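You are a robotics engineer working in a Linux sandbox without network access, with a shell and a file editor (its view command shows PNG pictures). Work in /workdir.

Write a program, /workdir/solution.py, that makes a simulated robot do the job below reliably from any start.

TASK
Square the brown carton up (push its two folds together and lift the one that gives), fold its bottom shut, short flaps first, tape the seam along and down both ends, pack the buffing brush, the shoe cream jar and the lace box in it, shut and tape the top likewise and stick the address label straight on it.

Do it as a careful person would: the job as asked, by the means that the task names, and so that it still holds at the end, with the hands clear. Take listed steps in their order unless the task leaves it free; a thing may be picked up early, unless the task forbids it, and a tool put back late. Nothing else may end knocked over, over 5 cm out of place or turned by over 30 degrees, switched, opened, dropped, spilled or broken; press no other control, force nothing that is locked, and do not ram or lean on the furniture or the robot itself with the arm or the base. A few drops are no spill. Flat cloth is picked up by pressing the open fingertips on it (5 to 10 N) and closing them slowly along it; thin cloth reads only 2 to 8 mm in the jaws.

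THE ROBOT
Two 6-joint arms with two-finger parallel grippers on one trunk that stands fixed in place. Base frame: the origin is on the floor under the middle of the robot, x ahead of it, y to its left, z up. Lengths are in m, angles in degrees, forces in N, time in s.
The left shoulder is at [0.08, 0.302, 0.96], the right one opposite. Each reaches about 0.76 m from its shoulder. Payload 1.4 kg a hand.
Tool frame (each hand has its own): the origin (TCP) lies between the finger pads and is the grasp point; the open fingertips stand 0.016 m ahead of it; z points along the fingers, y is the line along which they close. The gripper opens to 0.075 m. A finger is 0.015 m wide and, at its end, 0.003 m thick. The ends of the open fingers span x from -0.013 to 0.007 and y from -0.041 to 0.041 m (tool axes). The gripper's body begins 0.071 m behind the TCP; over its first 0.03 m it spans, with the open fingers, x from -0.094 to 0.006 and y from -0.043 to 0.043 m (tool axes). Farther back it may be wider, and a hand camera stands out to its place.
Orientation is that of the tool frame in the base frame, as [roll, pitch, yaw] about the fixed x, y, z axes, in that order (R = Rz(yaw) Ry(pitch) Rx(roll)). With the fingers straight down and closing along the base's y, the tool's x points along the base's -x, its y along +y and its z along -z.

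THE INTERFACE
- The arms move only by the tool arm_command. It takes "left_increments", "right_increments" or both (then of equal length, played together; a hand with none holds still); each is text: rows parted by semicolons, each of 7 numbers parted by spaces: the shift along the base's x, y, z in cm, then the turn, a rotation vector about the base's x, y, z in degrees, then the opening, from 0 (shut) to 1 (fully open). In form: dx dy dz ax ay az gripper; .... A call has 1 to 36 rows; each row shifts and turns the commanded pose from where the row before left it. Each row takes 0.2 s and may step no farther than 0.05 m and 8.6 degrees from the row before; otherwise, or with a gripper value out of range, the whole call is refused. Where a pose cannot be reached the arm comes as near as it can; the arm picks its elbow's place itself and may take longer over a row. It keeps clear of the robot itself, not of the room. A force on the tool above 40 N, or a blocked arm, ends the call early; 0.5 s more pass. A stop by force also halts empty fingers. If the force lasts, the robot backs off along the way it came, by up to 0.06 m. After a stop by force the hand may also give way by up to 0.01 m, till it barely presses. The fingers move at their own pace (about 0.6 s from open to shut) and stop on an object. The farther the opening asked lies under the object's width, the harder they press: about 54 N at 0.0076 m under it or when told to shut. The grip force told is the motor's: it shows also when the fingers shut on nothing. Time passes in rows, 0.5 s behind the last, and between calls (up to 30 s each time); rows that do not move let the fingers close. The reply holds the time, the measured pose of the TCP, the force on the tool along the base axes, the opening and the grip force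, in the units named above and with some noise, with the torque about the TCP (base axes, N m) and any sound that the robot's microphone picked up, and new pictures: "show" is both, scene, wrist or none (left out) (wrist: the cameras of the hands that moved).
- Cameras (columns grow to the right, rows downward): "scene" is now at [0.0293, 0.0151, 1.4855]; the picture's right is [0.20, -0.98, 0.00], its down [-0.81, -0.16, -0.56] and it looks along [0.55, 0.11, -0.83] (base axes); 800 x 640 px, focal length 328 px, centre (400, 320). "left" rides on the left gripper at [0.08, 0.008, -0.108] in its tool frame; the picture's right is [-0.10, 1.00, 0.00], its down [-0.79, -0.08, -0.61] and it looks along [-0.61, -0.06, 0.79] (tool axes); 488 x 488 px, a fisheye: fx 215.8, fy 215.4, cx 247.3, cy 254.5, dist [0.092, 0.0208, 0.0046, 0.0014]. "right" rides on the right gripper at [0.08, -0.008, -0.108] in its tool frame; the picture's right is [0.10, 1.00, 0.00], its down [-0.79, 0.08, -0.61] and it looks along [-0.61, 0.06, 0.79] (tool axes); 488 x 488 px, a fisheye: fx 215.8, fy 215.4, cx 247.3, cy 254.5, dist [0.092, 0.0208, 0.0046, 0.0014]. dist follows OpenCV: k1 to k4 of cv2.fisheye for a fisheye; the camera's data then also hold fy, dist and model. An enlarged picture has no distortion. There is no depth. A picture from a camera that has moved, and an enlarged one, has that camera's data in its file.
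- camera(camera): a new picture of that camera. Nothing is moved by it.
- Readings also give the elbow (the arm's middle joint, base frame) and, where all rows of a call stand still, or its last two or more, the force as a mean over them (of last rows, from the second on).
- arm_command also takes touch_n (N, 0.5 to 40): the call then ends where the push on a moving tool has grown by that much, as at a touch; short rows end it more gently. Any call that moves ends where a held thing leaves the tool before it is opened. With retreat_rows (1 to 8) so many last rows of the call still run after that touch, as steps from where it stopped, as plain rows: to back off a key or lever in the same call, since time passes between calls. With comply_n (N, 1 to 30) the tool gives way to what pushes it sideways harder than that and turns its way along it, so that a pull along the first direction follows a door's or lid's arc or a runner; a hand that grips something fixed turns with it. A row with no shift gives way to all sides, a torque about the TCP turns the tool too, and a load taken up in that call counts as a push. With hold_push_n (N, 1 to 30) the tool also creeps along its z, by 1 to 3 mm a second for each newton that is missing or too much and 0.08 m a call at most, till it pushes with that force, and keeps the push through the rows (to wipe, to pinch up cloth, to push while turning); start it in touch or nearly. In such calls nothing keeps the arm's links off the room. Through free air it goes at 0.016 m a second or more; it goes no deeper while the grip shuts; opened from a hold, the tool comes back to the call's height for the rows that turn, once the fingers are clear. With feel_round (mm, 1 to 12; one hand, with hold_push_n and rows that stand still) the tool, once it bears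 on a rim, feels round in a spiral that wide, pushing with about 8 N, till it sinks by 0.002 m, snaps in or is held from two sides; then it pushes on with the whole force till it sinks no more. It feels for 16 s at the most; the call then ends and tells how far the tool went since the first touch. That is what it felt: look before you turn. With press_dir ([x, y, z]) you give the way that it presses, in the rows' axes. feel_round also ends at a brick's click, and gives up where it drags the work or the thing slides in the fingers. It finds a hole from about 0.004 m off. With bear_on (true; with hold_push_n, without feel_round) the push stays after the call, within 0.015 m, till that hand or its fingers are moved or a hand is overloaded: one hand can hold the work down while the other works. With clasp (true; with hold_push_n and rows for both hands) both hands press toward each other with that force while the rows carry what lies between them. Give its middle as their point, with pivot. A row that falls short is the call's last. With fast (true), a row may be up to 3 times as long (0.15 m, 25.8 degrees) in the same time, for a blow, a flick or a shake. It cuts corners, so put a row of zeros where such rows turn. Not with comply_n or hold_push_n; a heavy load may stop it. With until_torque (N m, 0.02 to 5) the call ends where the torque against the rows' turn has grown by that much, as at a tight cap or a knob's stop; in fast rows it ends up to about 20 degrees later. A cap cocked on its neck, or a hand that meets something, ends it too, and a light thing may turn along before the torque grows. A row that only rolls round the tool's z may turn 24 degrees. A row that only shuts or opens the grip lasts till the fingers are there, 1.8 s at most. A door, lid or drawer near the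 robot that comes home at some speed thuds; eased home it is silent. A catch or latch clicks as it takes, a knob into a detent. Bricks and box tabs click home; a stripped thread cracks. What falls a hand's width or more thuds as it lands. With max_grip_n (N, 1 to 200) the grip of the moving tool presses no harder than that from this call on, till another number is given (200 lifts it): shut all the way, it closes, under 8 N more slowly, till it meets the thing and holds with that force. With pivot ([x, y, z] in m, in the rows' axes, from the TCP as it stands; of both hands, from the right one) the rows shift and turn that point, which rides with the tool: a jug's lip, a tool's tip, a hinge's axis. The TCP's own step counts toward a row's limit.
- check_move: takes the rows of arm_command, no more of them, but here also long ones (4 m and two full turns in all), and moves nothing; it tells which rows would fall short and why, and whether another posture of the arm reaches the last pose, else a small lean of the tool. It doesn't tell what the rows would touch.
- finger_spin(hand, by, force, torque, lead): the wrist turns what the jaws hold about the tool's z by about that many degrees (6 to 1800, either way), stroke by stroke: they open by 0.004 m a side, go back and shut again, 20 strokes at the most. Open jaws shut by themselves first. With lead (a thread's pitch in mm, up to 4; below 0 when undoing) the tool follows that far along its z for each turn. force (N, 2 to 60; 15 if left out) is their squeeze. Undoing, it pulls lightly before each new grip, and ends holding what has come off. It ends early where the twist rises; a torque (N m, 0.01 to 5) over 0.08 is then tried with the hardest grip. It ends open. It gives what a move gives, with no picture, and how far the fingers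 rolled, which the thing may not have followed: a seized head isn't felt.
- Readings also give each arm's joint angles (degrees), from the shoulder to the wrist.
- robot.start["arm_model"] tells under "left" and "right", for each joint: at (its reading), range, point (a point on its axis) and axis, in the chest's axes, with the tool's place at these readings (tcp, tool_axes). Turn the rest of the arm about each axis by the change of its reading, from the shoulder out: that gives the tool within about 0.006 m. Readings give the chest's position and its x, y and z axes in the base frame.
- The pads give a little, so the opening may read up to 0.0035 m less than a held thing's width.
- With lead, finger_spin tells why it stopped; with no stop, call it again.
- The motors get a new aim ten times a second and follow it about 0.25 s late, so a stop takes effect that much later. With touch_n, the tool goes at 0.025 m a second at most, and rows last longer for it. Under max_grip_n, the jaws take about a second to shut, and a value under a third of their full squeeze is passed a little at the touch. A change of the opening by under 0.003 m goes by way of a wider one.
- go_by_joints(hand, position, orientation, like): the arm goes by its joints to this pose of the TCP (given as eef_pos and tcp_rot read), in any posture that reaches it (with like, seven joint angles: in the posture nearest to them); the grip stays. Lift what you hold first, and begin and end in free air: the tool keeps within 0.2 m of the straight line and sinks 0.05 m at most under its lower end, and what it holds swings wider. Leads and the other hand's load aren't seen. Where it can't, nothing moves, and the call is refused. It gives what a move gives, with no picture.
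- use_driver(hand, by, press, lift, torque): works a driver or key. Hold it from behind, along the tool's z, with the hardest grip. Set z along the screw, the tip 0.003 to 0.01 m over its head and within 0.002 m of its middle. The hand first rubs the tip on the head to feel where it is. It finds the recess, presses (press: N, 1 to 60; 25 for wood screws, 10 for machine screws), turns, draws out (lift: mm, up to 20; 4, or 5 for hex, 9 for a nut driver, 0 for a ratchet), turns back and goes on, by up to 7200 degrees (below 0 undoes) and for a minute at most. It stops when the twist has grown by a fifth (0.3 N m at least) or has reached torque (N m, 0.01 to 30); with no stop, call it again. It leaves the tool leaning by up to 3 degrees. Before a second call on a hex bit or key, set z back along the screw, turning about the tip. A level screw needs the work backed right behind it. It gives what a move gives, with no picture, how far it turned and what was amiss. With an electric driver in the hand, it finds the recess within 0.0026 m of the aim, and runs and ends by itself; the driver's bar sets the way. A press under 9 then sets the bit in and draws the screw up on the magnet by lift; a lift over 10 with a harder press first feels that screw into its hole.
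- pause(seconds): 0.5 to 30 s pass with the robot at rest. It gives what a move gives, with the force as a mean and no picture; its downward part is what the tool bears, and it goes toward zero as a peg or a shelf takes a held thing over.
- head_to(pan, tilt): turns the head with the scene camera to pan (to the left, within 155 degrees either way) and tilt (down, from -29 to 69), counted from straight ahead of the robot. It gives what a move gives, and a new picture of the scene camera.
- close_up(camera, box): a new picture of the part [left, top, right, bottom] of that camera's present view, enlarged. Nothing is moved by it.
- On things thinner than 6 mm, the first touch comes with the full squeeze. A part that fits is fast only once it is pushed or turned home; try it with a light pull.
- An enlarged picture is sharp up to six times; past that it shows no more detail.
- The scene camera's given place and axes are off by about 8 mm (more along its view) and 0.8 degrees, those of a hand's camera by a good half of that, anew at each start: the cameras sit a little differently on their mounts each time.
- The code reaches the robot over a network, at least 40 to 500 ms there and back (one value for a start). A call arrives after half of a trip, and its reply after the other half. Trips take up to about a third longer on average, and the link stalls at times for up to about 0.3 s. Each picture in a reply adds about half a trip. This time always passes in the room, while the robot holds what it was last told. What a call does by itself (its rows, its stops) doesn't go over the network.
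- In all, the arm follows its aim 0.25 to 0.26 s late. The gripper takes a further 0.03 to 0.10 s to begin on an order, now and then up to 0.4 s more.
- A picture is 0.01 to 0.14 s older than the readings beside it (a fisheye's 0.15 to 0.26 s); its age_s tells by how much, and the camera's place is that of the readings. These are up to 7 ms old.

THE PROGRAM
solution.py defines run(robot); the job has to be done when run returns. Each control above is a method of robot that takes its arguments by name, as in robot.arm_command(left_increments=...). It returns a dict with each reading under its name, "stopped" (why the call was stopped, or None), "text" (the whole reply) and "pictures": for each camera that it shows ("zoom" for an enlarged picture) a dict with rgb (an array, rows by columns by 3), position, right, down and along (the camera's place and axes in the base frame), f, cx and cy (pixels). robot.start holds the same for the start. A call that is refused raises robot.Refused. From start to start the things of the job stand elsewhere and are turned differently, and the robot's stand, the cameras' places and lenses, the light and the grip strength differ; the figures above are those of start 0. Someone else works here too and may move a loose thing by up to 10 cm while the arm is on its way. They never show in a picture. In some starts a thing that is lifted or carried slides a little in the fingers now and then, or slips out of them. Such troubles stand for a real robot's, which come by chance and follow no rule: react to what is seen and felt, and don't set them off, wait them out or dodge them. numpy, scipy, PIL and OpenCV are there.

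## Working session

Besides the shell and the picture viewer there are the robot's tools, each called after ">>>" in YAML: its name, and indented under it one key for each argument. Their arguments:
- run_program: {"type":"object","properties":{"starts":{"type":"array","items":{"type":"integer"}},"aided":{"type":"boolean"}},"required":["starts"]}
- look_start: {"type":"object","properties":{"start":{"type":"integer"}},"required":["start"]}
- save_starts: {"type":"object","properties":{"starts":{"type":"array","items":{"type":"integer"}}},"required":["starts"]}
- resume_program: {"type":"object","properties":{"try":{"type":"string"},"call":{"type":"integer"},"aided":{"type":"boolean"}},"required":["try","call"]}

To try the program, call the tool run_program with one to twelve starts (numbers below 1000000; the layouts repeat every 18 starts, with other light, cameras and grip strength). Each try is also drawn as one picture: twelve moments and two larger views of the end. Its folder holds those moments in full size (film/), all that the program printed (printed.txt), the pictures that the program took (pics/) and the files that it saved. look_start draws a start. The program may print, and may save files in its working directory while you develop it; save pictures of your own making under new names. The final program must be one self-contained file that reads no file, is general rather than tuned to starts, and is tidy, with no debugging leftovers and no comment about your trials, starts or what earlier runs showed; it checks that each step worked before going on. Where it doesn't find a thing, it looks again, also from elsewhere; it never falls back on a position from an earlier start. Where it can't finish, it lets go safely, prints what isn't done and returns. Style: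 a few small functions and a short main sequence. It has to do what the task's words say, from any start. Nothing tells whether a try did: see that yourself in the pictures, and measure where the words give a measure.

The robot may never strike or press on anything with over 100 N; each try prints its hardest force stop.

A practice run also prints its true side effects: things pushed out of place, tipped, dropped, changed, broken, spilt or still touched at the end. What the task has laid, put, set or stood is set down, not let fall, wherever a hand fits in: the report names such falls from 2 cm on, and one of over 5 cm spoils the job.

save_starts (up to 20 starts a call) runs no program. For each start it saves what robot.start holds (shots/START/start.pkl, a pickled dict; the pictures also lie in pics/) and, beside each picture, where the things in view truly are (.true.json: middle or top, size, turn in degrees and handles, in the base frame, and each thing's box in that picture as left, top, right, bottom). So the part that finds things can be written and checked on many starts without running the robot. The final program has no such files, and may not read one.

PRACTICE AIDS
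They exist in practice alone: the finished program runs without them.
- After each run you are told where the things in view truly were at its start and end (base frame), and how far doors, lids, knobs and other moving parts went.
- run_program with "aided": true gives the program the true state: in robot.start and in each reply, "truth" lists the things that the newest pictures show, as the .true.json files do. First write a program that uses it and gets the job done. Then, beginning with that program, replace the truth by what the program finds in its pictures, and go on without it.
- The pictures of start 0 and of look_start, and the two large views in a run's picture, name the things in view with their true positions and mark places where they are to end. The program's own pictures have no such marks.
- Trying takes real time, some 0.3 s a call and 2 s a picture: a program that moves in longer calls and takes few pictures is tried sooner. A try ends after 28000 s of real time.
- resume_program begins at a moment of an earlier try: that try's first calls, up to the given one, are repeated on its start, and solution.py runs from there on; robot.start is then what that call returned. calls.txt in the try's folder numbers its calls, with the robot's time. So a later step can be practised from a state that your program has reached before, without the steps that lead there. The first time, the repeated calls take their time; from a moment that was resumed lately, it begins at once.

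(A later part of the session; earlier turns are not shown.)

```bash
cd /workdir && cat src/30_find.py; cat dev/pk.py | head -60
```

```text
# ---------------------------------------------------------------- finding things

def block(length, width, low, high, x=0, y=0):
    return np.array(list(product(x + length * vec(-0.5, 0, 0.5), y + width * vec(-0.5, 0, 0.5),
                                 (low, high))))


def disc(radius, low, high, x=0, y=0):
    return np.array([(x + radius * cos(a), y + radius * sin(a), z)
                     for a in range(0, 360, 15) for z in (low, high)])


class Place(namedtuple('Place', 'x y yaw z', defaults=[0])):
    """Level axes on the table, or z above it."""

    @property
    def axes(self):
        return rot(Z, self.yaw)

    def placed(self, points):
        return vec(self.x, self.y, TABLE + self.z) + points @ self.axes.T

    def at(self, x=0, y=0, z=0):
        return self.placed(vec(x, y, z))

    def own(self, points):
        return (points - self.at()) @ self.axes

    def towards(self, other, t):
        return Place(*mix(vec(*self), vec(*other), t))

    def near(self, other, distance, degrees):
        return norm(self.own(other.at())[:2]) < distance and abs(self.yaw - other.yaw) < degrees


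@dataclass(eq=False)
class Thing:
    name: str
    colour: str
    period: int         # it looks the same after a turn by so much
    parts: list         # convex, and all of that colour
    bulk: list          # blocks that hold all of it
    ground: str = 'table'       # the colour round the parts


FLAT = Thing('flat carton', 'card', 180, [block(0.254, 0.366, 0.004, 0.0125)],
             [block(0.254, 0.37, 0, 0.0125)])
BRUSH = Thing('buffing brush', 'card', 180, [block(0.117, 0.039, 0.018, 0.033)],
              [block(0.12, 0.042, 0, 0.034)])
JAR = Thing('shoe cream jar', 'lid', 10, [disc(0.0255, 0.028, 0.041)],
            [block(0.048, 0.048, 0, 0.041)])
LACES = Thing('lace box', 'yellow', 180, [block(0.085, 0.045, 0, 0.024)],
              [block(0.085, 0.045, 0, 0.024)])
LABEL = Thing('address label', 'white', 180, [block(0.114, 0.076, 0.075, 0.075)],
              [block(0.118, 0.12, 0, 0.075, 0.026), block(0.114, 0.076, 0.07, 0.075)], 'grey')
GUN = Thing('tape gun', 'red', 360, [disc(0.0365, 0.0555, 0.0555, 0.037, 0.0095),
                                     block(0.128, 0.019, 0.014, 0.044, -0.086, -0.018)],
            [block(0.108, 0.108, 0, 0.058, 0.037, 0.0085), block(0.13, 0.024, 0, 0.046, -0.087, -0.018),
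             block(0.08, 0.06, 0, 0.058, 0.115, -0.035)])

HALF_LENGTH, HALF_WIDTH = 0.1136, 0.0785        # of the carton's outside
LONG_HINGE, SHORT_HINGE, FLAP = 0.0765, 0.1117, 0.0765
OPEN_END, SHUT_END = 0.127, 0.055               # how far these are from the walls' middle
SPRUNG = 53                                     # the fold of a long flap that was shut and let go
HINGES = 0, 0.1765, 0, 0.1025                   # how high the upper ones are after each tip


def lying(far_end, lean):
    """The carton on its side, open towards the robot, its short walls leaning to the left."""
    body = block(OPEN_END + far_end, 2 * HALF_LENGTH, 0, 2 * HALF_WIDTH, (far_end - OPEN_END) / 2)
    return [body + np.outer(body[:, 2], vec(0, sin(lean), cos(lean) - 1)) - Y * HALF_WIDTH * sin(lean)]


def standing(hinge, *folds):
    """The standing carton with its near, far, right and left upper flap folded in so far."""
    parts = [block(2 * HALF_WIDTH, 2 * HALF_LENGTH, 0, hinge + 0.002)]
    for fold, turn in zip(folds, (0, 180, 90, 270)):
        out, half = (SHORT_HINGE, LONG_HINGE) if turn % 180 else (LONG_HINGE, SHORT_HINGE)
        flap = block(0.004, 2 * half, 0, FLAP) @ rot(Y, fold).T + vec(-out, 0, hinge)
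        parts.append(flap @ rot(Z, turn).T)
    return parts


def table_blue(view):
    r, g, b = cv2.split(np.float32(view.rgb))
    bluish = (b > 1.15 * r) & (b > 1.02 * g) & (g > 1.05 * r) & (g > 40)
    require(bluish.sum() > 500, 'the table is not in view')
    return np.median(view.rgb[bluish], 0)


def filled(outlines, shape):
    mask = np.zeros(shape, np.uint8)
    for outline in outlines:
        cv2.fillConvexPoly(mask, cv2.convexHull(np.int32(outline * 16)), 1, shift=4)
    return mask


def climb(score, start, steps, rounds=5):
    """Goes uphill from the start, one number or two at a time, in ever shorter steps."""
    x, best = vec(*start), score(vec(*start))
    single = np.diag(steps)[np.flatnonzero(steps)]
    moves = [*single, *(a + s * b for i, a in enumerate(single[:3]) for b in single[:i]
                        for s in (1, -1))]
    for scale in 0.5 ** np.arange(rounds):
        better = True
        while better:
            better = False
            for move, sign in product(moves, (scale, -scale)):
                while (value := score(x + sign * move)) > best:
                    x, best, better = x + sign * move, value, True
    return x


class Sight:
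    """The colours in a view, with the table's blue as the measure of the light."""

    def __init__(self, view, blue=None):
        self.view = view
        blue = table_blue(view) if blue is None else blue
        rgb = cv2.GaussianBlur(view.rgb, (0, 0), 0.8)
        balanced = np.float32(rgb * vec(0.8, 1, 1.2) / blue)
        hue, sat, value = cv2.split(cv2.cvtColor(balanced, cv2.COLOR_RGB2HSV))
        hue = wrap(hue - 60) + 60
        table = (hue > 170) & (sat > 0.12) & (value > 0.4) & (rgb.min(2) < 225)
        white = (sat < 0.25) & (value > 1.4) & ~table
        card = (hue > 22) & (hue < 48) & (sat > 0.2) & (sat < 0.6) & (value > 0.25)
        tape = (hue > 20) & (hue < 42) & (sat > 0.58)
        red = (abs(hue) < 11) & (sat > 0.35)
        masks = dict(table=table, white=white, card=card, tape=tape, red=red, carton=card | tape,
                     grey=(sat < 0.25) & ~white & ~table,
                     lid=(hue > 9) & (hue < 26) & (sat > 0.17),
                     yellow=(hue > 39) & (hue < 70) & (sat > 0.2) | white)
        self.masks = {name: np.float32(mask) for name, mask in masks.items()}

    def table_top(self):
        """A mask of the table top with all that is on it."""
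        blue = cv2.erode(np.uint8(self.masks['table']), np.ones((7, 7)))
        patches = cv2.connectedComponents(blue)[1]
        sizes = np.bincount(patches[patches > 0], minlength=2)
        large = np.argwhere((sizes > 0.1 * sizes.max())[patches])[:, ::-1]
        require(len(large), 'the table is not in view')
        return np.float32(cv2.dilate(filled([large], blue.shape), np.ones((7, 7))))

    def from_above(self, image, height, cell=0.004):
        """An image redrawn as the plan of a level plane, and the place of each cell."""
        x, y = np.meshgrid(np.arange(0.1, 0.9, cell), np.arange(-0.75, 0.75, cell), indexing='ij')
        points = np.dstack([x, y, np.full_like(x, TABLE + height)])
        pixels = np.float32(self.view.project(points))
        pixels[(points - self.view.position) @ self.view.axes[:, 2] < 0.02] = -1
        return cv2.remap(image, pixels, None, cv2.INTER_LINEAR), points

    def table_edges(self):
        """The x of the table's near edge and the y of its right and its left edge."""
        plan, points = self.from_above(self.table_top(), 0)
        x, y = points[plan > 0.5][:, :2].T
        beside = y[abs(x - 0.48) < 0.02]
        return x[abs(y) < 0.2].min() + 0.008, beside.min(), beside.max()

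    def search(self, thing, around=None, cell=0.004):
        """Where the thing's outline best matches a patch of its colour that stands alone."""
        evidence = self.masks[thing.colour] * self.table_top() - 0.8 * self.masks[thing.ground]
        plan, points = self.from_above(evidence, np.mean([p[:, 2].max() for p in thing.parts]), cell)
        likely = 1 if around is None else norm(around.own(points)[..., :2]) < 0.2
        reach = int(norm(np.vstack(thing.parts)[:, :2]).max() / cell) + 6
        found = []
        for yaw in range(-thing.period // 2, thing.period // 2, 10):
            if around and abs(wrap(yaw - around.yaw, thing.period)) > 60:
                continue
            outlines = [(part @ rot(Z, yaw).T)[:, 1::-1] / cell + reach for part in thing.parts]
            inside = filled(outlines, (2 * reach + 1,) * 2)
            rim = cv2.dilate(inside, np.ones((9, 9))) - cv2.dilate(inside, np.ones((3, 3)))
            kernel = inside / inside.sum() - 0.7 * rim / rim.sum()
            score = likely * cv2.filter2D(plan, -1, kernel, borderType=cv2.BORDER_CONSTANT)
            found.append((score.max(), Place(*points.reshape(-1, 3)[score.argmax(), :2], yaw)))
        return max(found)[1]

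    def covered(self, image, parts):
        """The sum of an image over the outline of convex parts, and that outline's area."""
        outlines = [self.view.project(part) for part in parts]
        corners = np.vstack(outlines)
        low, high = np.int32(np.clip([corners.min(0), corners.max(0) + 2], 0, self.view.size))
        patch = image[low[1]:high[1], low[0]:high[0]]
        if not patch.size:
            return 0, 1
        mask = filled([outline - low for outline in outlines], patch.shape)
        area = cv2.countNonZero(mask)
        return cv2.mean(patch, mask)[0] * area, max(area, 1)

    def share(self, colour, parts):
        return np.divide(*self.covered(self.masks[colour], parts))

    def spill(self, colour, parts):
        """The share of a colour in a band round the outline of the parts."""
        middle = np.vstack(parts).mean(0)
        outer, inner = (self.covered(self.masks[colour], [mix(middle, part, scale) for part in parts])
                        for scale in (1.3, 1.08))
        return (outer[0] - inner[0]) / max(outer[1] - inner[1], 1)

    def fit(self, colour, shape, starts, steps, spread=np.inf):
        """The numbers for which a shape covers most of its colour and least of the table."""
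        evidence = self.masks[colour] - 0.2 - 0.6 * self.masks['table']
        weight = 0.004 * self.covered(evidence, shape(vec(*starts[0])))[1]

        def score(x, start):
            stray = np.sum(((x - start) / spread) ** 2) if abs(x[2] - start[2]) < 25 else np.inf
            return self.covered(evidence, shape(x))[0] - weight * stray

        tops = [climb(lambda x: score(x, start), start, steps) for start in starts]
        return max(tops, key=lambda x: score(x, x))

    def locate(self, thing, around=None):
        """The thing's place, or None if it doesn't show."""
        def shape(x):
            return [Place(*x).placed(part) for part in thing.parts]

        x = self.fit(thing.colour, shape, [self.search(thing, around)[:3]], (0.006, 0.006, 4))
        if self.share(thing.colour, shape(x)) < 0.65 or self.share('table', shape(x)) > 0.1:
            return None
        return Place(x[0], x[1], wrap(x[2], thing.period))
def lean(h,pitch,roll): s=SIDE[h]; return rot(Y,-roll)@rot(X,-s*pitch)@frame(-Z,Y*s)
PLACES={'buffing brush':('left',0.043,0.0,0,22,0,0.012,0.042),'shoe cream jar':('right',-0.008,0.022,12,0,0,0.024,0.052),'lace box':('left',-0.008,-0.035,20,0,-0.023,0.018,0.045)}
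def pack(b,name):
    h,x,l,pitch,roll,off,up,width=PLACES[name]; a=b.arm[h]; s=SIDE[h]; up=max(up,0.021)
    b.cam(); t=b.truth[name]; c=A(*t['centre'][:2],TABLE+up)
    turns=(t['yaw']-90,t['yaw']+90) if 'jar' not in name else range(-180,180,15)
    poses=[(c-rot(Z,w)@Y*off,rot(Z,w)@lean(h,pitch,0)) for w in turns]
    p,T=max(poses,key=lambda w:min(margin(h,*w),margin(h,w[0]+Z*0.08,w[1]))); print(name,'margin',margin(h,p,T))
    a.use((0,0,0)); travel(b,h,p+Z*0.12,T,1); b.go(**{h:to(p+Z*0.04)}); b.settle(h,n=1); b.go(**{h:to(p)},v=0.08); b.settle(h,n=1); b.go(**{h:to(grip=0)},max_grip_n=20); b.robot.pause(seconds=0.6)
    b.go(**{h:to(p+Z*0.15)}); print('gap',a.gap,b.r[h+'_grip_force'])
    c,yaw=stand_pose(b); F=rot(Z,yaw)
    def at(x,l,z,pitch,roll): return to(A(*(c+F@A(x,l,0))[:2],z),F@lean(h,pitch,roll))
    floor=0.7477+up+0.004*(roll>0); path=[(-0.01,s*0.0,0.965,pitch+18,22),(x*0.4,l*0.5,0.90,pitch+6,10+roll*0.3),(x*0.8,l,0.85,pitch,roll*0.7),(x,l,floor+0.02,pitch,roll)]
    print('margins',[round(margin(h,w['p'],w['R'])) for w in (at(*w) for w in path)])
    b.go(**{h:[to(A(0.36,s*0.22,0.97),at(*path[0])['R']),at(*path[0])]},w=50); b.settle(h,n=1)
    for w in path[1:]: b.go(**{h:at(*w)},v=0.08); b.rep('in',[h])
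    b.settle(h,n=1); b.go(**{h:at(x,l,floor-0.003,pitch,roll)},v=0.04); b.rep('down',[h]); b.cam(); print(b.truth.get(name))
    b.go(**{h:to(grip=(width+0.008)/0.075)},max_grip_n=200); b.go(**{h:[at(*w) for w in path[::-1]]},v=0.1); b.go(**{h:to(A(0.33,s*0.3,0.98),DOWN,1)},w=60)
    print('moved',stand_pose(b)[0]-c); print(name,F.T@(A(b.truth[name]['centre'])-c) if name in b.truth else None,b.truth[name]['tilt']); b.zoom('scene',c,80,b.last)
```

```bash
cd /workdir && for r in 12 14; do echo "=== $r"; awk '/== 5/{p=1} /== 7/{p=0} p' runs/080_start$r/log.txt | grep -v "drag_flat\|take_folds\|locate" | cut -c1-200 | head -60; done
```

```text
=== 12
[160 t273] == 5 square the carton up real 336
[161 t275]       . square_up:1296 l 306 332 965 lag 2 0 8 g68 | r 312 -324 967 lag -1 -2 6 g48
[180 t304]       . crack:1255 l 342 130 739 lag 1 -3 2 g0 | r 355 -246 749 lag 2 8 0 g75
[181 t307]       . crack:1258 r 358 -238 794 lag -3 -3 -4 g75
[182 t307]   peek crack true (362 17 2) z742 tilt 0 Kw:160 lw:20 rw:20 
[183 t308]       . swing:1279 l 342 129 740 lag 0 -2 1 g0 | r 360 -235 798 lag -2 -3 -4 g75
[184 t312]       . swing:1280 l 342 128 741 lag 0 -1 0 g0 | r 354 -92 895 lag -0 -5 -1 g75
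[185 t314]       . swing:1282 r 355 -86 893 lag -1 -10 -22 g75
[186 t317]       . swing:1283 l 340 228 930 lag -1 -0 1 g0
[187 t321]       . swing:1288 r 352 -1 852 lag 0 -16 -23 g74
[188 t324]       . swing:1289 r 352 -116 885 lag 3 2 5 g75
[189 t326]       . swing:1290 r 356 -144 941 lag 1 -0 -1 g75
[190 t327]       . swing:1291 r 359 -243 942 lag 1 -1 -1 g75
[191 t329]       . square_up:1305 l 314 333 955 lag -2 -1 2 g0 | r 308 -363 958 lag 1 -0 -2 g75
[192 t329]   carton (358 -41 4) [-9.] 0.96 0.014 spill 0.01 true (358 -31 4) z742 tilt 0 Kw:100 lw:80 rw:80
[192 t329] == 6 stand it bottom up real 411
[193 t329]   carton (358 -41 4) [-9.] 0.96 0.014 spill 0.01 true (358 -31 4) z742 tilt 0 Kw:100 lw:80 rw:80
[194 t336]       . tip_over:1356 l 346 122 856 lag 1 0 2 g68 | r 366 -204 862 lag 3 -1 -4 g68
[194 t336]   !! limit left [ 10.  47. 160. -88.  45. 104.] 349 97 818
[195 t337]       . tip_over:1357 l 351 97 818 lag -2 -0 0 g68 | r 366 -181 823 lag 2 1 -4 g68
[196 t338]       . tip_over:1358 l 347 97 816 lag 2 -0 2 g68 | r 368 -179 819 lag -0 -0 -0 g68
[197 t340]       . tip_over:1359 l 352 76 813 lag -1 -4 6 g68 | r 368 -160 817 lag -2 5 1 g68
[198 t345]       . tip_over:1363 l 368 43 893 lag 2 13 -8 g68 | r 354 -160 888 lag -4 -10 -3 g68
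[199 t345]   peek turned true (409 -23 22) z878 tilt 85 Kw:125 lw:55 rw:55 
[200 t347]       . tip_over:1364 l 367 42 867 lag 3 14 -3 g68 | r 350 -160 864 lag 1 -10 0 g68
[201 t350]       . tip_over:1365 l 374 91 903 lag -1 -0 4 g68 | r 351 -203 900 lag -4 -2 7 g68
[202 t354]       . tip_over:1366 l 314 331 955 lag -2 2 2 g68 | r 322 -325 952 lag -8 -1 4 g68
[204 t354]   carton (482 -60 -2) [-6.] 0.86 0.044 spill 0.18 true (410 -30 24) z866 tilt 90 Kw:121 lw:59 rw:59
[206 t354] FAILED ('the carton does not look as it should',) [('run', 1968), ('carry_out', 1854), ('tip_over', 1367), ('see_tipped', 1339), ('see_carton', 894)]
[206 t354] FAILED ('the carton has not turned',) [('<module>', 74), ('run', 1968), ('carry_out', 1854), ('tip_over', 1367), ('see_tipped', 1343)]
[206 t354]  l 314 331 955 lag -2 2 2 | r 322 -325 952 lag -8 -1 4
[207 t354] true (410 -30 24) z866 tilt 90 Kw:121 lw:59 rw:59
[208 t360]       . back_off:1815 r 319 -325 968 lag -0 0 -0 g68
[209 t361]       . back_off:1816 r 318 -325 999 lag -0 0 1 g68
[210 t362]       . back_off:1815 l 310 330 971 lag -0 0 0 g68
[211 t363]       . back_off:1816 l 310 330 1000 lag 0 0 0 g68
[212 t364]       . retire:1829 r 311 -326 973 lag -0 1 -1 g68
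[213 t365]       . retire:1829 l 308 333 974 lag 0 -1 -1 g68
[214 t365]   carton (482 -60 -2) [-6.] 0.86 0.043 spill 0.19 true (410 -30 24) z866 tilt 90 Kw:121 lw:59 rw:59
[215 t372]       . tip_over:1356 l 491 102 860 lag -4 1 -1 g68 | r 475 -223 859 lag 2 -0 -0 g68
[216 t373]       . tip_over:1357 l 489 79 819 lag -3 -0 -0 g68 | r 478 -199 821 lag -0 1 -2 g68
[217 t374]       . tip_over:1358 l 485 78 817 lag 0 1 2 g68 | r 478 -199 819 lag -1 1 -1 g68
[218 t376]       . tip_over:1359 l 460 18 829 lag 25 36 -10 g68 | r 458 -150 819 lag 20 -24 -0 g68
[218 t376] FAILED ('the hands do not have the carton between them',) [('_run_code', 88), ('<module>', 74), ('run', 1968), ('carry_out', 1854), ('tip_over', 1360)]
[218 t376]  l 460 18 829 lag 25 36 -10 | r 458 -150 819 lag 20 -24 -0
[219 t376] true (367 -15 38) z866 tilt 90 Kw:121 lw:59 rt:2 rw:59
[220 t378]       . back_off:1815 r 445 -160 824 lag 1 1 -0 g68
[221 t379]       . back_off:1816 r 419 -189 851 lag 3 -1 1 g68
[222 t380]       . back_off:1815 l 450 27 837 lag -1 0 -1 g68
[223 t382]       . back_off:1816 l 425 54 868 lag -0 1 3 g68
[224 t386]       . retire:1829 r 309 -327 977 lag 1 1 -5 g68
[225 t389]       . retire:1829 l 306 333 976 lag 3 -1 -3 g68
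[227 t389] FAILED ('the carton does not look as it should',) [('<module>', 74), ('run', 1968), ('carry_out', 1854), ('tip_over', 1349), ('see_carton', 894)]
[227 t389]  l 306 333 976 lag 0 0 0 | r 309 -326 977 lag -0 -0 -0
[228 t389] true (368 -20 38) z866 tilt 90 lw:61 rw:61
[229 t393]       . back_off:1815 r 310 -326 978 lag -0 0 -0 g68
[230 t394]       . back_off:1816 r 310 -327 1002 lag -1 0 -2 g68
[231 t395]       . back_off:1815 l 306 333 976 lag -0 -1 0 g68
[232 t396]       . back_off:1816 l 307 334 1001 lag -1 -1 -1 g68
[233 t397]       . retire:1829 r 311 -326 974 lag -0 1 -2 g68
=== 14
[177 t319] == 5 square the carton up real 390
[178 t324]       . square_up:1296 l 310 327 967 lag 4 3 3 g71 | r 296 -326 974 lag -3 -1 0 g48
[214 t387]       . crack:1255 l 364 104 739 lag 2 -2 2 g0 | r 424 -268 755 lag -9 6 -4 g75 off 74/18
[215 t390]       . crack:1258 r 426 -258 799 lag -3 -5 -4 g75
[216 t390]   peek crack true (401 -9 7) z742 tilt 0 Kw:158 lw:22 rw:22 
[217 t392]       . swing:1279 l 364 103 739 lag 2 -2 2 g0 | r 428 -256 801 lag -2 -2 -2 g75
[218 t396]       . swing:1280 l 365 102 740 lag 1 -1 0 g0 | r 410 -113 896 lag 2 -6 -2 g75
[219 t398]       . swing:1282 r 409 -112 895 lag 3 -7 -24 g74
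[220 t401]       . swing:1283 l 351 202 927 lag 3 -0 3 g0
[221 t405]       . swing:1288 r 400 -40 838 lag 2 -4 -7 g75
[222 t408]       . swing:1289 r 409 -140 884 lag 4 1 9 g75
[223 t410]       . swing:1290 r 415 -168 940 lag 1 -2 2 g75
[224 t411]       . swing:1291 r 427 -268 943 lag -1 -1 -0 g75
[225 t413]       . square_up:1305 l 315 330 949 lag 2 -0 5 g0 | r 294 -361 957 lag -2 -4 1 g75
[226 t413]   carton (405 -30 7) [-11.] 0.96 0.011 spill 0.11 true (401 -22 7) z742 tilt 0 Kw:102 lw:78 rw:78
[226 t413] == 6 stand it bottom up real 510
[227 t413]   carton (405 -30 7) [-11.] 0.96 0.012 spill 0.11 true (401 -22 7) z742 tilt 0 Kw:102 lw:78 rw:78
[228 t420]       . tip_over:1356 l 380 134 855 lag 5 -2 3 g68 | r 424 -191 860 lag 2 -1 -2 g68
[228 t420]   !! limit left [ 13.  43. 163. -88.  61. 113.] 388 107 818
[229 t422]       . tip_over:1357 l 381 110 806 lag 6 -3 12 g68 | r 424 -167 821 lag -1 -1 -2 g68
[230 t423]       . tip_over:1358 l 382 107 807 lag 6 0 12 g68 | r 425 -168 820 lag -2 0 -1 g68
[231 t425]       . tip_over:1359 l 384 88 806 lag 6 -5 12 g68 | r 426 -148 821 lag -6 5 -3 g68
[231 t425]   !! limit left [ 20.  18. 158. -62.  55. 118.] 391 81 857
[232 t430]       . tip_over:1363 l 386 61 880 lag 10 7 5 g68 | r 408 -158 881 lag -12 -0 4 g68
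[233 t430]   peek turned true (358 -19 23) z866 tilt 85 Kw:118 lw:62 rw:62 
[234 t432]       . tip_over:1364 l 389 55 865 lag 7 13 -1 g68 | r 408 -156 865 lag -12 -3 -1 g68
[235 t435]       . tip_over:1365 l 399 100 897 lag -3 4 10 g68 | r 399 -193 903 lag -3 -1 4 g68
[236 t440]       . tip_over:1366 l 327 330 947 lag -10 -1 7 g68 | r 302 -326 954 lag -6 -2 4 g68
[238 t440] FAILED ('the carton does not look as it should',) [('run', 1968), ('carry_out', 1854), ('tip_over', 1367), ('see_tipped', 1339), ('see_carton', 894)]
[240 t440] FAILED ('the carton does not look as it should',) [('run', 1968), ('carry_out', 1854), ('tip_over', 1367), ('see_tipped', 1339), ('see_carton', 894)]
[240 t440] FAILED ('the carton does not look as it should',) [('<module>', 74), ('run', 1968), ('carry_out', 1854), ('tip_over', 1367), ('see_tipped', 1341)]
[240 t440]  l 327 330 947 lag -10 -1 7 | r 302 -326 954 lag -6 -2 4
[241 t440] true (352 -14 26) z866 tilt 90 Kw:121 lw:59 rw:59
[242 t446]       . back_off:1815 r 299 -326 970 lag -0 -0 -0 g68
[243 t448]       . back_off:1816 r 299 -325 1000 lag -0 -0 0 g68
[244 t449]       . back_off:1815 l 322 330 963 lag 0 0 -0 g68
[245 t450]       . back_off:1816 l 320 329 1000 lag 2 0 -0 g68
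[246 t451]       . retire:1829 r 297 -326 978 lag -3 -1 -4 g68
[247 t453]       . retire:1829 l 318 330 975 lag -4 -1 -5 g68
[249 t453] FAILED ('the carton does not look as it should',) [('<module>', 74), ('run', 1968), ('carry_out', 1854), ('tip_over', 1349), ('see_carton', 894)]
[249 t453]  l 318 330 975 lag 0 0 0 | r 296 -326 978 lag 0 0 0
[250 t453] true (352 -14 26) z866 tilt 90 Kw:121 lw:59 rw:59
[251 t456]       . back_off:1815 r 296 -326 977 lag 0 0 0 g68
[252 t458]       . back_off:1816 r 293 -327 999 lag 3 0 1 g68
[253 t459]       . back_off:1815 l 317 331 975 lag 0 0 0 g68
[254 t460]       . back_off:1816 l 312 329 1000 lag 4 1 -0 g68
[255 t461]       . retire:1829 r 295 -328 979 lag -1 0 -5 g68
[256 t462]       . retire:1829 l 316 329 973 lag -2 0 -3 g68
[258 t462] FAILED ('the carton does not look as it should',) [('<module>', 74), ('run', 1968), ('carry_out', 1854), ('tip_over', 1349), ('see_carton', 894)]
[258 t462]  l 316 329 973 lag 0 0 0 | r 294 -328 979 lag 0 0 0
[259 t462] true (352 -14 26) z866 tilt 90 Kw:121 lw:59 rw:59
[260 t466]       . back_off:1815 r 294 -328 979 lag 1 1 0 g68
[261 t468]       . back_off:1816 r 291 -328 998 lag 3 1 2 g68
[262 t468]       . back_off:1815 l 316 329 973 lag -0 -0 0 g68
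[263 t470]       . back_off:1816 l 313 329 996 lag 2 -0 4 g68
[264 t471]       . retire:1829 r 295 -327 978 lag -1 -0 -4 g68
[265 t472]       . retire:1829 l 316 329 972 lag -2 0 -2 g68
[267 t472] FAILED ('the carton does not look as it should',) [('<module>', 74), ('run', 1968), ('carry_out', 1854), ('tip_over', 1349), ('see_carton', 894)]
[267 t472]  l 316 329 972 lag 0 0 0 | r 295 -327 978 lag 0 -0 -0
[268 t472] true (352 -14 26) z866 tilt 90 Kw:121 lw:59 rw:59
```

```bash
cd /workdir && for r in 0 1 5 6 7 9 10 12 13 14; do echo "=== $r"; awk '/== 6/{p=1} /== 7/{p=0} p' runs/080_start$r/log.txt | grep -v "1356\|1357\|1365\|1366\|==" | cut -c1-170 | head -9; done; cat dev/tp.py | head -50
```

```text
=== 0
[197 t312]   carton (392 -21 2) [-9.] 0.95 0.017 spill -0.00 true (396 -11 2) z742 tilt 0 Kw:100 lw:80 rw:80
[200 t320]       . tip_over:1358 l 387 117 815 lag 0 0 3 g67 | r 397 -160 818 lag -0 0 0 g68
[201 t322]       . tip_over:1359 l 392 97 816 lag -3 -5 2 g67 | r 399 -139 818 lag -2 4 1 g68
[202 t327]       . tip_over:1363 l 395 70 889 lag -3 -2 -4 g67 | r 390 -163 870 lag 2 5 15 g68
[203 t327]   peek turned true (400 -43 -2) z878 tilt 88 Kw:93 lw:87 rw:87 
[204 t329]       . tip_over:1364 l 398 73 872 lag -6 -4 -8 g67 | r 392 -160 867 lag 0 2 -3 g68
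[208 t336] FAILED ('the carton does not look as it should',) [('run', 1968), ('carry_out', 1854), ('tip_over', 1367), ('see_tipped', 1339), ('see_carton', 894)]
[209 t336]   carton (398 -44 -1) [0. 1. 0. 1.] 0.95 0.016 spill -0.00 true (400 -42 0) z866 tilt 90 Kw:92 lw:88 rw:88
=== 1
[235 t354]   carton (359 26 4) [-3.] 0.96 0.015 spill 0.01 true (366 20 4) z742 tilt 0 Kw:90 lw:90 rw:90
[238 t362]       . tip_over:1358 l 347 163 816 lag 1 2 2 g68 | r 367 -112 815 lag 2 -0 4 g68
[239 t365]       . tip_over:1359 l 350 144 814 lag 0 -5 4 g67 | r 369 -93 815 lag -2 6 3 g68
[240 t369]       . tip_over:1363 l 373 73 890 lag -3 -4 -5 g68 | r 350 -164 873 lag -0 5 12 g68
[241 t369]   peek turned true (370 -44 -6) z878 tilt 91 Kw:91 lw:89 rw:89 
[242 t370]       . tip_over:1364 l 374 75 871 lag -4 -7 -7 g68 | r 348 -160 869 lag 2 2 -5 g68
[246 t378] FAILED ('the carton does not look as it should',) [('run', 1968), ('carry_out', 1854), ('tip_over', 1367), ('see_tipped', 1339), ('see_carton', 894)]
[247 t378]   carton (364 -45 -6) [ 0. -1.  1. -1.] 0.93 0.029 spill 0.04 true (369 -46 -6) z866 tilt 90 lw:92 rw:92
=== 5
[194 t336]   carton (442 -36 2) [-11.] 0.96 0.012 spill -0.00 true (444 -22 2) z742 tilt 0 Kw:102 lw:78 rw:78
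[197 t345]       . tip_over:1358 l 437 103 816 lag 1 -0 2 g68 | r 446 -175 818 lag -0 0 0 g68
[198 t347]       . tip_over:1359 l 445 83 818 lag -7 -6 0 g68 | r 452 -156 820 lag -6 7 -1 g68
[199 t352]       . tip_over:1363 l 449 63 878 lag 1 -7 7 g68 | r 433 -175 882 lag -3 5 3 g68
[200 t352]   peek turned true (445 -55 -4) z881 tilt 91 Kw:92 lw:88 rw:88 
[201 t354]       . tip_over:1364 l 452 61 866 lag -2 -5 -2 g68 | r 433 -176 867 lag -3 6 -3 g68
[204 t361]   carton (493 -57 -3) [-17.] 0.95 0.025 spill 0.03 true (444 -56 -5) z866 tilt 90 Kw:93 lw:87 rw:87
[205 t361]   carton (442 -57 -6) [ 0. -2. -0.  1.] 0.96 0.016 spill 0.00 true (444 -56 -5) z866 tilt 90 Kw:93 lw:87 rw:87
=== 6
[231 t354]   carton (408 -37 3) [-10.] 0.96 0.012 spill 0.00 true (411 -26 3) z742 tilt 0 Kw:101 lw:79 rw:79
[234 t363]       . tip_over:1358 l 398 101 816 lag 2 0 2 g68 | r 414 -175 819 lag 1 -0 -0 g68
[235 t365]       . tip_over:1359 l 404 81 818 lag -3 -4 1 g68 | r 420 -157 819 lag -6 6 -1 g68
[236 t369]       . tip_over:1363 l 394 72 888 lag -2 -3 -3 g68 | r 394 -165 875 lag -2 7 10 g68
[237 t369]   peek turned true (402 -47 -1) z880 tilt 89 Kw:91 lw:89 rw:89 
[238 t371]       . tip_over:1364 l 396 74 867 lag -4 -5 -3 g68 | r 393 -162 867 lag -1 4 -3 g68
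[241 t378]   carton (449 -46 -1) [-23.] 0.94 0.046 spill 0.03 true (401 -48 -2) z866 tilt 90 lw:90 rw:90
[242 t378]   carton (400 -45 -2) [ 0. -1.  0. -0.] 0.97 0.013 spill 0.00 true (401 -48 -2) z866 tilt 90 lw:90 rw:90
=== 7
[223 t416]   carton (380 -14 2) [-8.] 0.96 0.013 spill 0.04 true (377 -1 1) z742 tilt 0 Kw:99 lw:81 rw:81
[226 t426]       . tip_over:1358 l 375 124 817 lag 1 1 1 g67
[227 t429]       . tip_over:1359 l 380 104 817 lag -3 -5 1 g67 | r 386 -135 817 lag -3 8 1 g68
[228 t434]       . tip_over:1363 l 364 75 872 lag 6 -7 13 g67 | r 353 -163 884 lag -3 5 1 g68
[229 t434]   peek turned true (355 -41 -3) z873 tilt 90 Kw:92 lw:88 rw:88 
[230 t436]       . tip_over:1364 l 365 72 870 lag 5 -3 -6 g67 | r 353 -166 870 lag -2 8 -6 g68
[234 t444] FAILED ('the carton does not look as it should',) [('run', 1968), ('carry_out', 1854), ('tip_over', 1367), ('see_tipped', 1339), ('see_carton', 894)]
[235 t444]   carton (362 -45 -6) [ 0. -2. -2.  2.] 0.92 0.027 spill 0.04 true (356 -40 -3) z866 tilt 90 Kw:94 lw:86 rw:86
=== 9
[215 t362]   carton (364 -27 4) [-5.] 0.95 0.017 spill 0.00 true (369 -19 3) z742 tilt 0 Kw:95 lw:85 rw:85
[218 t370]       . tip_over:1358 l 354 111 818 lag 1 0 1 g67 | r 372 -165 815 lag 1 0 3 g68
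[218 t370]   !! limit right [ -5.  52. 154. -88.  27.  87.] 372 -153 818
[219 t373]       . tip_over:1359 l 359 92 817 lag -2 -5 1 g67 | r 366 -145 809 lag 5 5 9 g68
[220 t377]       . tip_over:1363 l 362 70 878 lag -2 -1 7 g68 | r 374 -164 877 lag -14 6 8 g68
[221 t377]   peek turned true (379 -31 5) z868 tilt 83 Kw:99 ft:5 lw:81 rw:81 
[222 t379]       . tip_over:1364 l 362 70 865 lag -2 -1 -1 g68 | r 375 -163 868 lag -15 4 -4 g68
[226 t387] FAILED ('the carton does not look as it should',) [('run', 1968), ('carry_out', 1854), ('tip_over', 1367), ('see_tipped', 1339), ('see_carton', 894)]
[227 t387]   carton (375 -36 6) [ 0.  2. -2.  4.] 0.93 0.035 spill 0.00 true (377 -32 6) z866 tilt 90 Kw:100 lw:80 rw:80
=== 10
[178 t313]   carton (356 -26 4) [-8.] 0.96 0.015 spill 0.01 true (364 -13 4) z742 tilt 0 Kw:99 lw:81 rw:81
[181 t323]       . tip_over:1358 l 345 112 817 lag 1 0 1 g67 | r 365 -164 818 lag 0 -1 0 g68
[182 t325]       . tip_over:1359 l 349 90 817 lag -1 -3 2 g67 | r 370 -147 819 lag -6 7 -1 g68
[183 t330]       . tip_over:1363 l 362 70 888 lag -2 -1 -3 g67 | r 365 -165 871 lag -5 7 14 g68
[184 t330]   peek turned true (372 -38 0) z876 tilt 87 Kw:95 lw:85 rw:85 
[185 t332]       . tip_over:1364 l 366 73 874 lag -6 -4 -10 g67 | r 365 -162 867 lag -5 3 -3 g68
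[188 t339]   carton (413 -45 3) [-20.] 0.89 0.042 spill 0.06 true (370 -38 1) z866 tilt 90 Kw:94 lw:86 rw:86
[189 t339]   carton (365 -43 -1) [ 0. -2. -2.  3.] 0.93 0.020 spill 0.07 true (370 -38 1) z866 tilt 90 Kw:94 lw:86 rw:86
=== 12
[193 t329]   carton (358 -41 4) [-9.] 0.96 0.014 spill 0.01 true (358 -31 4) z742 tilt 0 Kw:100 lw:80 rw:80
[194 t336]   !! limit left [ 10.  47. 160. -88.  45. 104.] 349 97 818
[196 t338]       . tip_over:1358 l 347 97 816 lag 2 -0 2 g68 | r 368 -179 819 lag -0 -0 -0 g68
[197 t340]       . tip_over:1359 l 352 76 813 lag -1 -4 6 g68 | r 368 -160 817 lag -2 5 1 g68
[198 t345]       . tip_over:1363 l 368 43 893 lag 2 13 -8 g68 | r 354 -160 888 lag -4 -10 -3 g68
[199 t345]   peek turned true (409 -23 22) z878 tilt 85 Kw:125 lw:55 rw:55 
[200 t347]       . tip_over:1364 l 367 42 867 lag 3 14 -3 g68 | r 350 -160 864 lag 1 -10 0 g68
[204 t354]   carton (482 -60 -2) [-6.] 0.86 0.044 spill 0.18 true (410 -30 24) z866 tilt 90 Kw:121 lw:59 rw:59
[206 t354] FAILED ('the carton does not look as it should',) [('run', 1968), ('carry_out', 1854), ('tip_over', 1367), ('see_tipped', 1339), ('see_carton', 894)]
=== 13
[193 t334]   carton (368 -55 0) [-8.] 0.96 0.013 spill 0.07 true (373 -44 0) z742 tilt 0 Kw:100 lw:80 rw:80
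[196 t343]       . tip_over:1358 l 365 84 816 lag 3 -0 3 g68 | r 366 -192 819 lag 2 -1 -0 g68
[196 t343]   !! limit left [ 15.  49. 152. -88.  48. 105.] 368 65 818
[197 t345]       . tip_over:1359 l 370 65 816 lag -3 -6 2 g68 | r 371 -173 819 lag -3 5 -1 g68
[198 t350]       . tip_over:1363 l 367 74 876 lag 2 -6 9 g68 | r 350 -163 879 lag -0 5 6 g68
[199 t350]   peek turned true (364 -44 -6) z878 tilt 92 Kw:91 lw:89 rw:89 
[200 t352]       . tip_over:1364 l 368 75 864 lag 2 -7 -0 g68 | r 348 -161 867 lag 2 3 -3 g68
[203 t359]   carton (412 -40 -1) [-21.] 0.91 0.038 spill 0.05 true (364 -43 -7) z866 tilt 90 Kw:91 lw:89 rw:89
[204 t359]   carton (359 -45 -8) [ 0. -3.  1. -0.] 0.94 0.013 spill 0.05 true (364 -43 -7) z866 tilt 90 Kw:91 lw:89 rw:89
=== 14
[227 t413]   carton (405 -30 7) [-11.] 0.96 0.012 spill 0.11 true (401 -22 7) z742 tilt 0 Kw:102 lw:78 rw:78
[228 t420]   !! limit left [ 13.  43. 163. -88.  61. 113.] 388 107 818
[230 t423]       . tip_over:1358 l 382 107 807 lag 6 0 12 g68 | r 425 -168 820 lag -2 0 -1 g68
[231 t425]       . tip_over:1359 l 384 88 806 lag 6 -5 12 g68 | r 426 -148 821 lag -6 5 -3 g68
[231 t425]   !! limit left [ 20.  18. 158. -62.  55. 118.] 391 81 857
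[232 t430]       . tip_over:1363 l 386 61 880 lag 10 7 5 g68 | r 408 -158 881 lag -12 -0 4 g68
[233 t430]   peek turned true (358 -19 23) z866 tilt 85 Kw:118 lw:62 rw:62 
[234 t432]       . tip_over:1364 l 389 55 865 lag 7 13 -1 g68 | r 408 -156 865 lag -12 -3 -1 g68
[238 t440] FAILED ('the carton does not look as it should',) [('run', 1968), ('carry_out', 1854), ('tip_over', 1367), ('see_tipped', 1339), ('see_carton', 894)]
HALF_L,HALF_W,REACH,SHUT=0.1136,0.0785,0.127,0.055
def box_R(yaw,k): return rot(Z,yaw)@rot(Y,90*k)
def rest_height(R,shut): return TABLE+abs(R[2,2])*HALF_W+max(R[2,0]*(SHUT if shut else REACH),-R[2,0]*REACH)
def tip(b,xy0,yaw0,k,xy1,yaw1,shut=False,turn=1,force=10,spot=(0.01,0,0)):
    def pose(h,t,style,lift=0,out=0,push=0):
        s=SIDE[h]; yaw=yaw0+(yaw1-yaw0)*t; R=box_R(yaw,k+turn*t); phi,iota=style
        C=A(*(A(xy0)+(A(xy1)-A(xy0))*t),rest_height(R,shut)+lift)
        T=box_R(yaw,phi/90+turn*t)@frame(rot(Z,-s*iota)@X,y=-s*Z)
        return to(C+R@(A(spot)+Y*s*(HALF_L+out)),T,0.85,push=-s*R[:,1]*push,at=TIP)
    marks=[(0,0,0.03),(0,0,0),(0.4,0.018,0),(0.7,0.018,0),(1,0.018,0),(1,0,0.03)]
    def score(h,style): return min(margin(h,w['p']-w['R']@TIP,w['R']) for w in (pose(h,m[0],style,*m[1:]) for m in marks))
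    style={h:max(((p,i) for p in range(15,60 if turn else 95,5) for i in(35,45,55,65)),key=lambda s:score(h,s)) for h in SIDE}
    print(style,[round(score(h,style[h])) for h in SIDE])
    def go(*steps,**kw): b.go(*[[pose(h,t,style[h],*rest) for t,*rest in steps] for h in SIDE],**kw)
    go((0,0.07,0.05),(0,0,0.025),w=60); b.settle('left','right',n=1); b.rep('beside')
    go((0,0,0),v=0.04); go((0,0,0,force)); b.rep('clasp')
    go(*[(t,0.018,0,force) for t in np.linspace(0,1,10)],v=0.1,w=30); b.carton('turned'); b.rep()
    go((1,-0.003,0,force),v=0.04); b.carton('down'); b.rep()
    go((1,0,0),(1,0,0.03),v=0.06)
    b.go(*[to(a.p+Z*0.04+(SIDE[h]*Y-X)*0.05,turn_toward(a.R)) for h,a in b.arm.items()]); b.carton('free')
def turn_toward(R): return turn(R,frame(A(0.5,0,-1),-X),0.5)
```

```bash
cd /workdir && cat src/60_tape.py; ls runs/080_start12 runs/080_start12/film | head -50
```

```text
# ---------------------------------------------------------------- taping

ROLLER, ROLLER_RADIUS = vec(0.1415, -0.0505, 0.032), 0.012
WALL, TOP = HALF_LENGTH + ROLLER_RADIUS, 0.004 + ROLLER_RADIUS      # where the roller's axis runs
ROLL = disc(0.054, 0.008, 0.056, 0.037, 0.0095)
ROLL_FACE = ROLL[1::2]
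TAPE_ON_GUN = [ROLL[ROLL[:, 0] > 0.02], ROLL_FACE, disc(0.0125, 0.008, 0.056, *ROLLER[:2]),
               np.array([(x, y, z) for x, y in ((0.072, 0.0495), (0.1335, -0.0595), ROLLER[:2])
                         for z in (0.008, 0.056)])]
GUN_LIFTED = to(vec(0.42, -0.4, 0.91), rot(Z, -140) @ TAPING.R, at=TCP)


class Taper:
    """Steers the roller of the held gun along the seam, from the carton's right end to its left.

    The roller's place is told by how far along the seam and how far up it is, and the gun's slope.
    """

    def __init__(self, job):
        self.job, self.bot, self.arm = job, job.bot, job.bot.right
        self.hold = TAPING.R            # the tool's axes in the gun's
        self.steer, self.ray, self.place, self.rips = FREE, None, (-0.2, 0.03, 88), 0

    def pose(self, along, up, slope, push=FREE):
        lid, nose = self.job.carton, -vec(0, cos(slope), sin(slope))
        return to(lid.at(0, along, up), lid.axes @ frame(-X, nose) @ self.hold, push=push)

    def fly(self, *way, speed=0.04):
        """Takes the roller through the air."""
        self.steer, self.place = FREE, way[-1]
        self.bot.go(right=[self.pose(*place) for place in way], speed=speed)
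        self.bot.settle('right')

    def correct(self, shift):
        """Takes the roller to be so far from where it was thought to be."""
        self.arm.use(self.arm.at + self.arm.true_R.T @ shift)

    def see_gun(self):
        """Corrects the roller's place and the gun's tilt in the fingers by a picture."""
        roller, axes = self.arm.now(), self.arm.true_R @ self.hold.T
        sight = self.job.sight(roller - 0.06 * axes[:, 0], 0.13)
        self.ray = unit(roller - sight.view.position)
        across = frame(self.ray, Z)[:, :2]
        orange = (sight.masks['tape'] + sight.masks['carton']) / 2 - 0.45
        evidence = orange - 0.5 * sight.masks['table']

        def placed(parts, x):
            return [roller + across @ x[:2] + (part - ROLLER) @ (axes @ rot(Y, x[2])).T
                    for part in parts]

        def score(x):
            return (sight.covered(evidence, placed(TAPE_ON_GUN, x))[0] - 5 * x[2] ** 2
                    - 2 * sight.covered(orange, placed([ROLL_FACE], x))[0])

        x = max((climb(score, (*shift, 0), (0.005, 0.005, 2))
                 for shift in product((-0.01, 0.01), repeat=2)), key=score)
        require(sight.share('carton', placed(TAPE_ON_GUN, x)) > 0.5, 'the tape gun is not seen')
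        self.correct(across @ x[:2])
        self.hold = rot(Y, -x[2]) @ self.hold

    def roll(self, place, normal, press=0, tries=1):
        """Goes to a place on the seam and presses against the face with that outward normal."""
        axes, self.place = self.job.carton.axes, place
        normal, sideways = axes @ normal, axes[:, 0]
        onwards = np.cross(normal, sideways)
        for _ in range(tries):
            self.bot.go(right=self.pose(*place, self.steer - normal * press), speed=0.04)
            self.rips += self.bot.heard('rip')
            lag = self.arm.lag() - normal * (normal @ self.arm.lag())
            wanted = self.steer + 0.5 * self.arm.stiffness() @ lag
            self.steer = (onwards * np.clip(wanted @ onwards, -0.5, 1.5)
                          + sideways * np.clip(wanted @ sideways, -1.5, 1.5))
            if norm(lag) < 0.005:
                break
        check_hold(self.job, 'right')
        require(norm(self.arm.lag()) < 0.03, 'the roller has left its way')

    def touch(self, place, normal, way=None):
        """Sets the roller lightly on a face, and corrects its place, along the way, by that."""
        outwards = self.job.carton.axes @ normal
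        way = outwards if way is None else way / (way @ outwards)
        self.roll(place, normal)
        self.roll(place, normal, 1.8)
        self.correct(way * np.clip(outwards @ self.arm.lag(), -0.01, 0.01))
        self.roll(place, normal, 1.8)
        self.roll(place, normal, 3.2, tries=2)

    def run(self, end, normal, press):
        """Rolls on to a place in short steps."""
        start, end = vec(*self.place), vec(*end)
        for t in np.linspace(0, 1, int(norm((end - start)[:2]) / 0.011) + 2):
            self.roll(mix(start, end, t), normal, press, tries=2)


def lay_tape(job, taper):
    """Rolls the tape up the right end, along the seam and down the left end."""
    bot, lid = job.bot, job.carton
    holding_R, spot = lid.axes @ aim(-133, 26), lid.at(0.055, 0.02, 0.004)
    taper.fly((-0.175, -0.03, 88), speed=0.1)
    taper.see_gun()
    taper.fly((-0.145, -0.05, 88))
    taper.touch((-WALL, -0.05, 88), -Y, taper.ray)
    taper.run((-WALL, -0.009, 88), -Y, 4.5)
    require(taper.rips, 'the tape does not stick')
    taper.fly((-WALL - 0.002, 0.004, 88), (-0.122, 0.022, 88), (-0.099, 0.023, 88))
    taper.touch((-0.099, TOP, 88), Z)
    taper.run((-0.04, TOP, 88), Z, 6)
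    bot.go(to(push=FREE), speed=0.05)
    bot.go([to(bot.left.p + lid.axes @ vec(0, 0.03, 0.02)),
            to(spot + Z * 0.02 - holding_R[:, 2] * 0.06, holding_R, 0, at=TIP)], spin=60)
    taper.run((-0.01, TOP, 82), Z, 6)
    taper.run((0.075, TOP, 40), Z, 6)
    bot.go([to(spot + Z * 0.012), to(spot), to(push=-Z * 9)], speed=0.06)
    taper.touch((0.075, TOP, 36), Z)
    taper.run((0.102, TOP, 36), Z, 5.5)
    taper.fly((0.106, TOP, 36), (0.12, 0.02, 36), (0.133, 0.004, 36), (0.132, -0.008, 36))
    bot.go(to(push=lid.axes[:, 1] * 2 - Z * 9))
    taper.touch((WALL, -0.008, 36), Y)
    taper.run((WALL, -0.055, 36), Y, 4.5)
    taper.fly((WALL, -0.05, 36))


def cut_tape(job, taper):
    """Takes the left hand away and draws the gun off the carton, which cuts the tape."""
    bot, left = job.bot, job.bot.left
    along, up, slope = taper.place
    taper.fly(taper.place)
    bot.go([to(push=FREE, at=TIP), to(left.now() + Z * 0.03 - left.R[:, 2] * 0.08),
            to(vec(0.42, 0.25, 0.97), aim(-40, 60))], spin=60)
    if along > 0.11:
        taper.fly((WALL + 0.002, up, 60), (0.14, -0.04, 60), (0.16, -0.02, 60), (0.17, 0, 60),
                  (0.17, 0.06, 62))
    else:
        taper.fly((along - 0.005, 0.08, max(slope, 60)))
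    bot.go(right=[taper.pose(min(along, 0), 0.08, 80), taper.pose(-0.2, 0.08, 88)])


def tape(job):
    """Tapes the seam that the left hand holds shut, and down both ends."""
    bot, taper = job.bot, Taper(job)
    job.see_carton()
    pick(job, GUN, [TAPING])
    bot.right.load = 4, bot.right.load[1]
    upright = to(job.carton.at(-0.05, -0.23, 0.19), taper.pose(*taper.place)['R'])
    bot.go(right=[GUN_LIFTED, upright], spin=40)
    bot.right.use(TAPING.R.T @ (ROLLER - TAPING.p))
    try:
        taper.fly(taper.place, speed=0.2)
        job.see_carton()
        lay_tape(job, taper)
    finally:
        cut_tape(job, taper)
        bot.travel(right=GUN_LIFTED)
        put(job, 'right', job.gun_stand)
    bot.travel(READY, READY)
    job.see_carton()


def seal(job):
    if not job.places[GUN].near(job.gun_stand, 0.04, 15):
        park_gun(job)
    shut_long_flaps(job)
    tape(job)


# ---------------------------------------------------------------- the label

def take_label(job):
    """Pinches the end of the label that stands out of the feeder, and peels it off."""
    bot, label = job.bot, job.find(LABEL)

    def way(slant):
        R = label.axes @ aim(*slant, -90)
        return [to(label.at(x, 0, 0.075 + z), R, grip, at=TIP) for x, z, grip in (
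            (-0.094, 0.05, 0.4), (-0.074, 0, 0.4), (-0.044, 0, 0.4), (-0.042, 0.012, 0),
            (-0.029, 0.06, 0), (-0.014, 0.1, 0), (-0.084, 0.13, 0))]

    slant = max(product((0, -10, 10, -20), (38, 42, 46, 50)),
                key=lambda slant: min(job.ease('left', way(slant), but=LABEL), 6))
    over, before, at_end, shut, *off = way(slant)
    bot.travel(over)
    bot.go(before)
    bot.settle('left', tries=2)
    bot.go(at_end, speed=0.05)
    bot.settle('left')
    bot.go(shut, speed=0.02)
    bot.pause(0.6)
    bot.go(off, speed=0.05)
    return slant


def stick_label(job):
    """Lays the label lengthwise on the near half of the top and presses it on."""
    bot = job.bot
    job.see_carton()
    (turn, dip), lid = take_label(job), job.carton

    def laying(along, up, grip=0):
        return to(lid.at(-0.039, along, up), lid.axes @ aim(turn - 90, dip, -90), grip, at=TIP)

    def pressing(along, up, press=0):
        return to(lid.at(-0.039, along, 0.004 + up), lid.axes @ aim(35, 50), 0, -Z * press, at=TIP)

    def press(along, stay=False):
        bot.go(right=[pressing(along, 0.025), pressing(along, 0), pressing(along, 0, 6)], speed=0.06)
        if not stay:
            bot.go(right=[pressing(along, 0), pressing(along, 0.025)], speed=0.06)

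    bot.go([to(vec(0.4, 0.12, 0.98), laying(0, 0)['R']), laying(0.044, 0.12)], pressing(-0.12, 0.08))
    bot.settle(tries=2)
    bot.go(laying(0.044, 0.016), speed=0.05)
    bot.settle('left')
    press(-0.04)
    press(-0.005, stay=True)
    bot.go([laying(0.044, 0.016, 0.15), laying(0.074, 0.017, 0.15), laying(0.094, 0.08, 0.15)], speed=0.04)
    bot.go(to(vec(0.4, 0.2, 0.98)), [pressing(-0.005, 0), pressing(-0.005, 0.025)])
    press(0.04)
    bot.go(right=pressing(-0.12, 0.08))
    bot.travel(READY, READY)
runs/080_start12:
calls.txt
film
film.png
log.txt
pics
printed.txt
solution.py
state01.pkl
state02.pkl
state03.pkl
state04.pkl
state05.pkl
state06.pkl

runs/080_start12/film:
00_0s.png
01_26s.png
02_50s.png
03_74s.png
04_102s.png
05_131s.png
06_156s.png
07_198s.png
08_251s.png
09_307s.png
10_358s.png
11_408s.png
```

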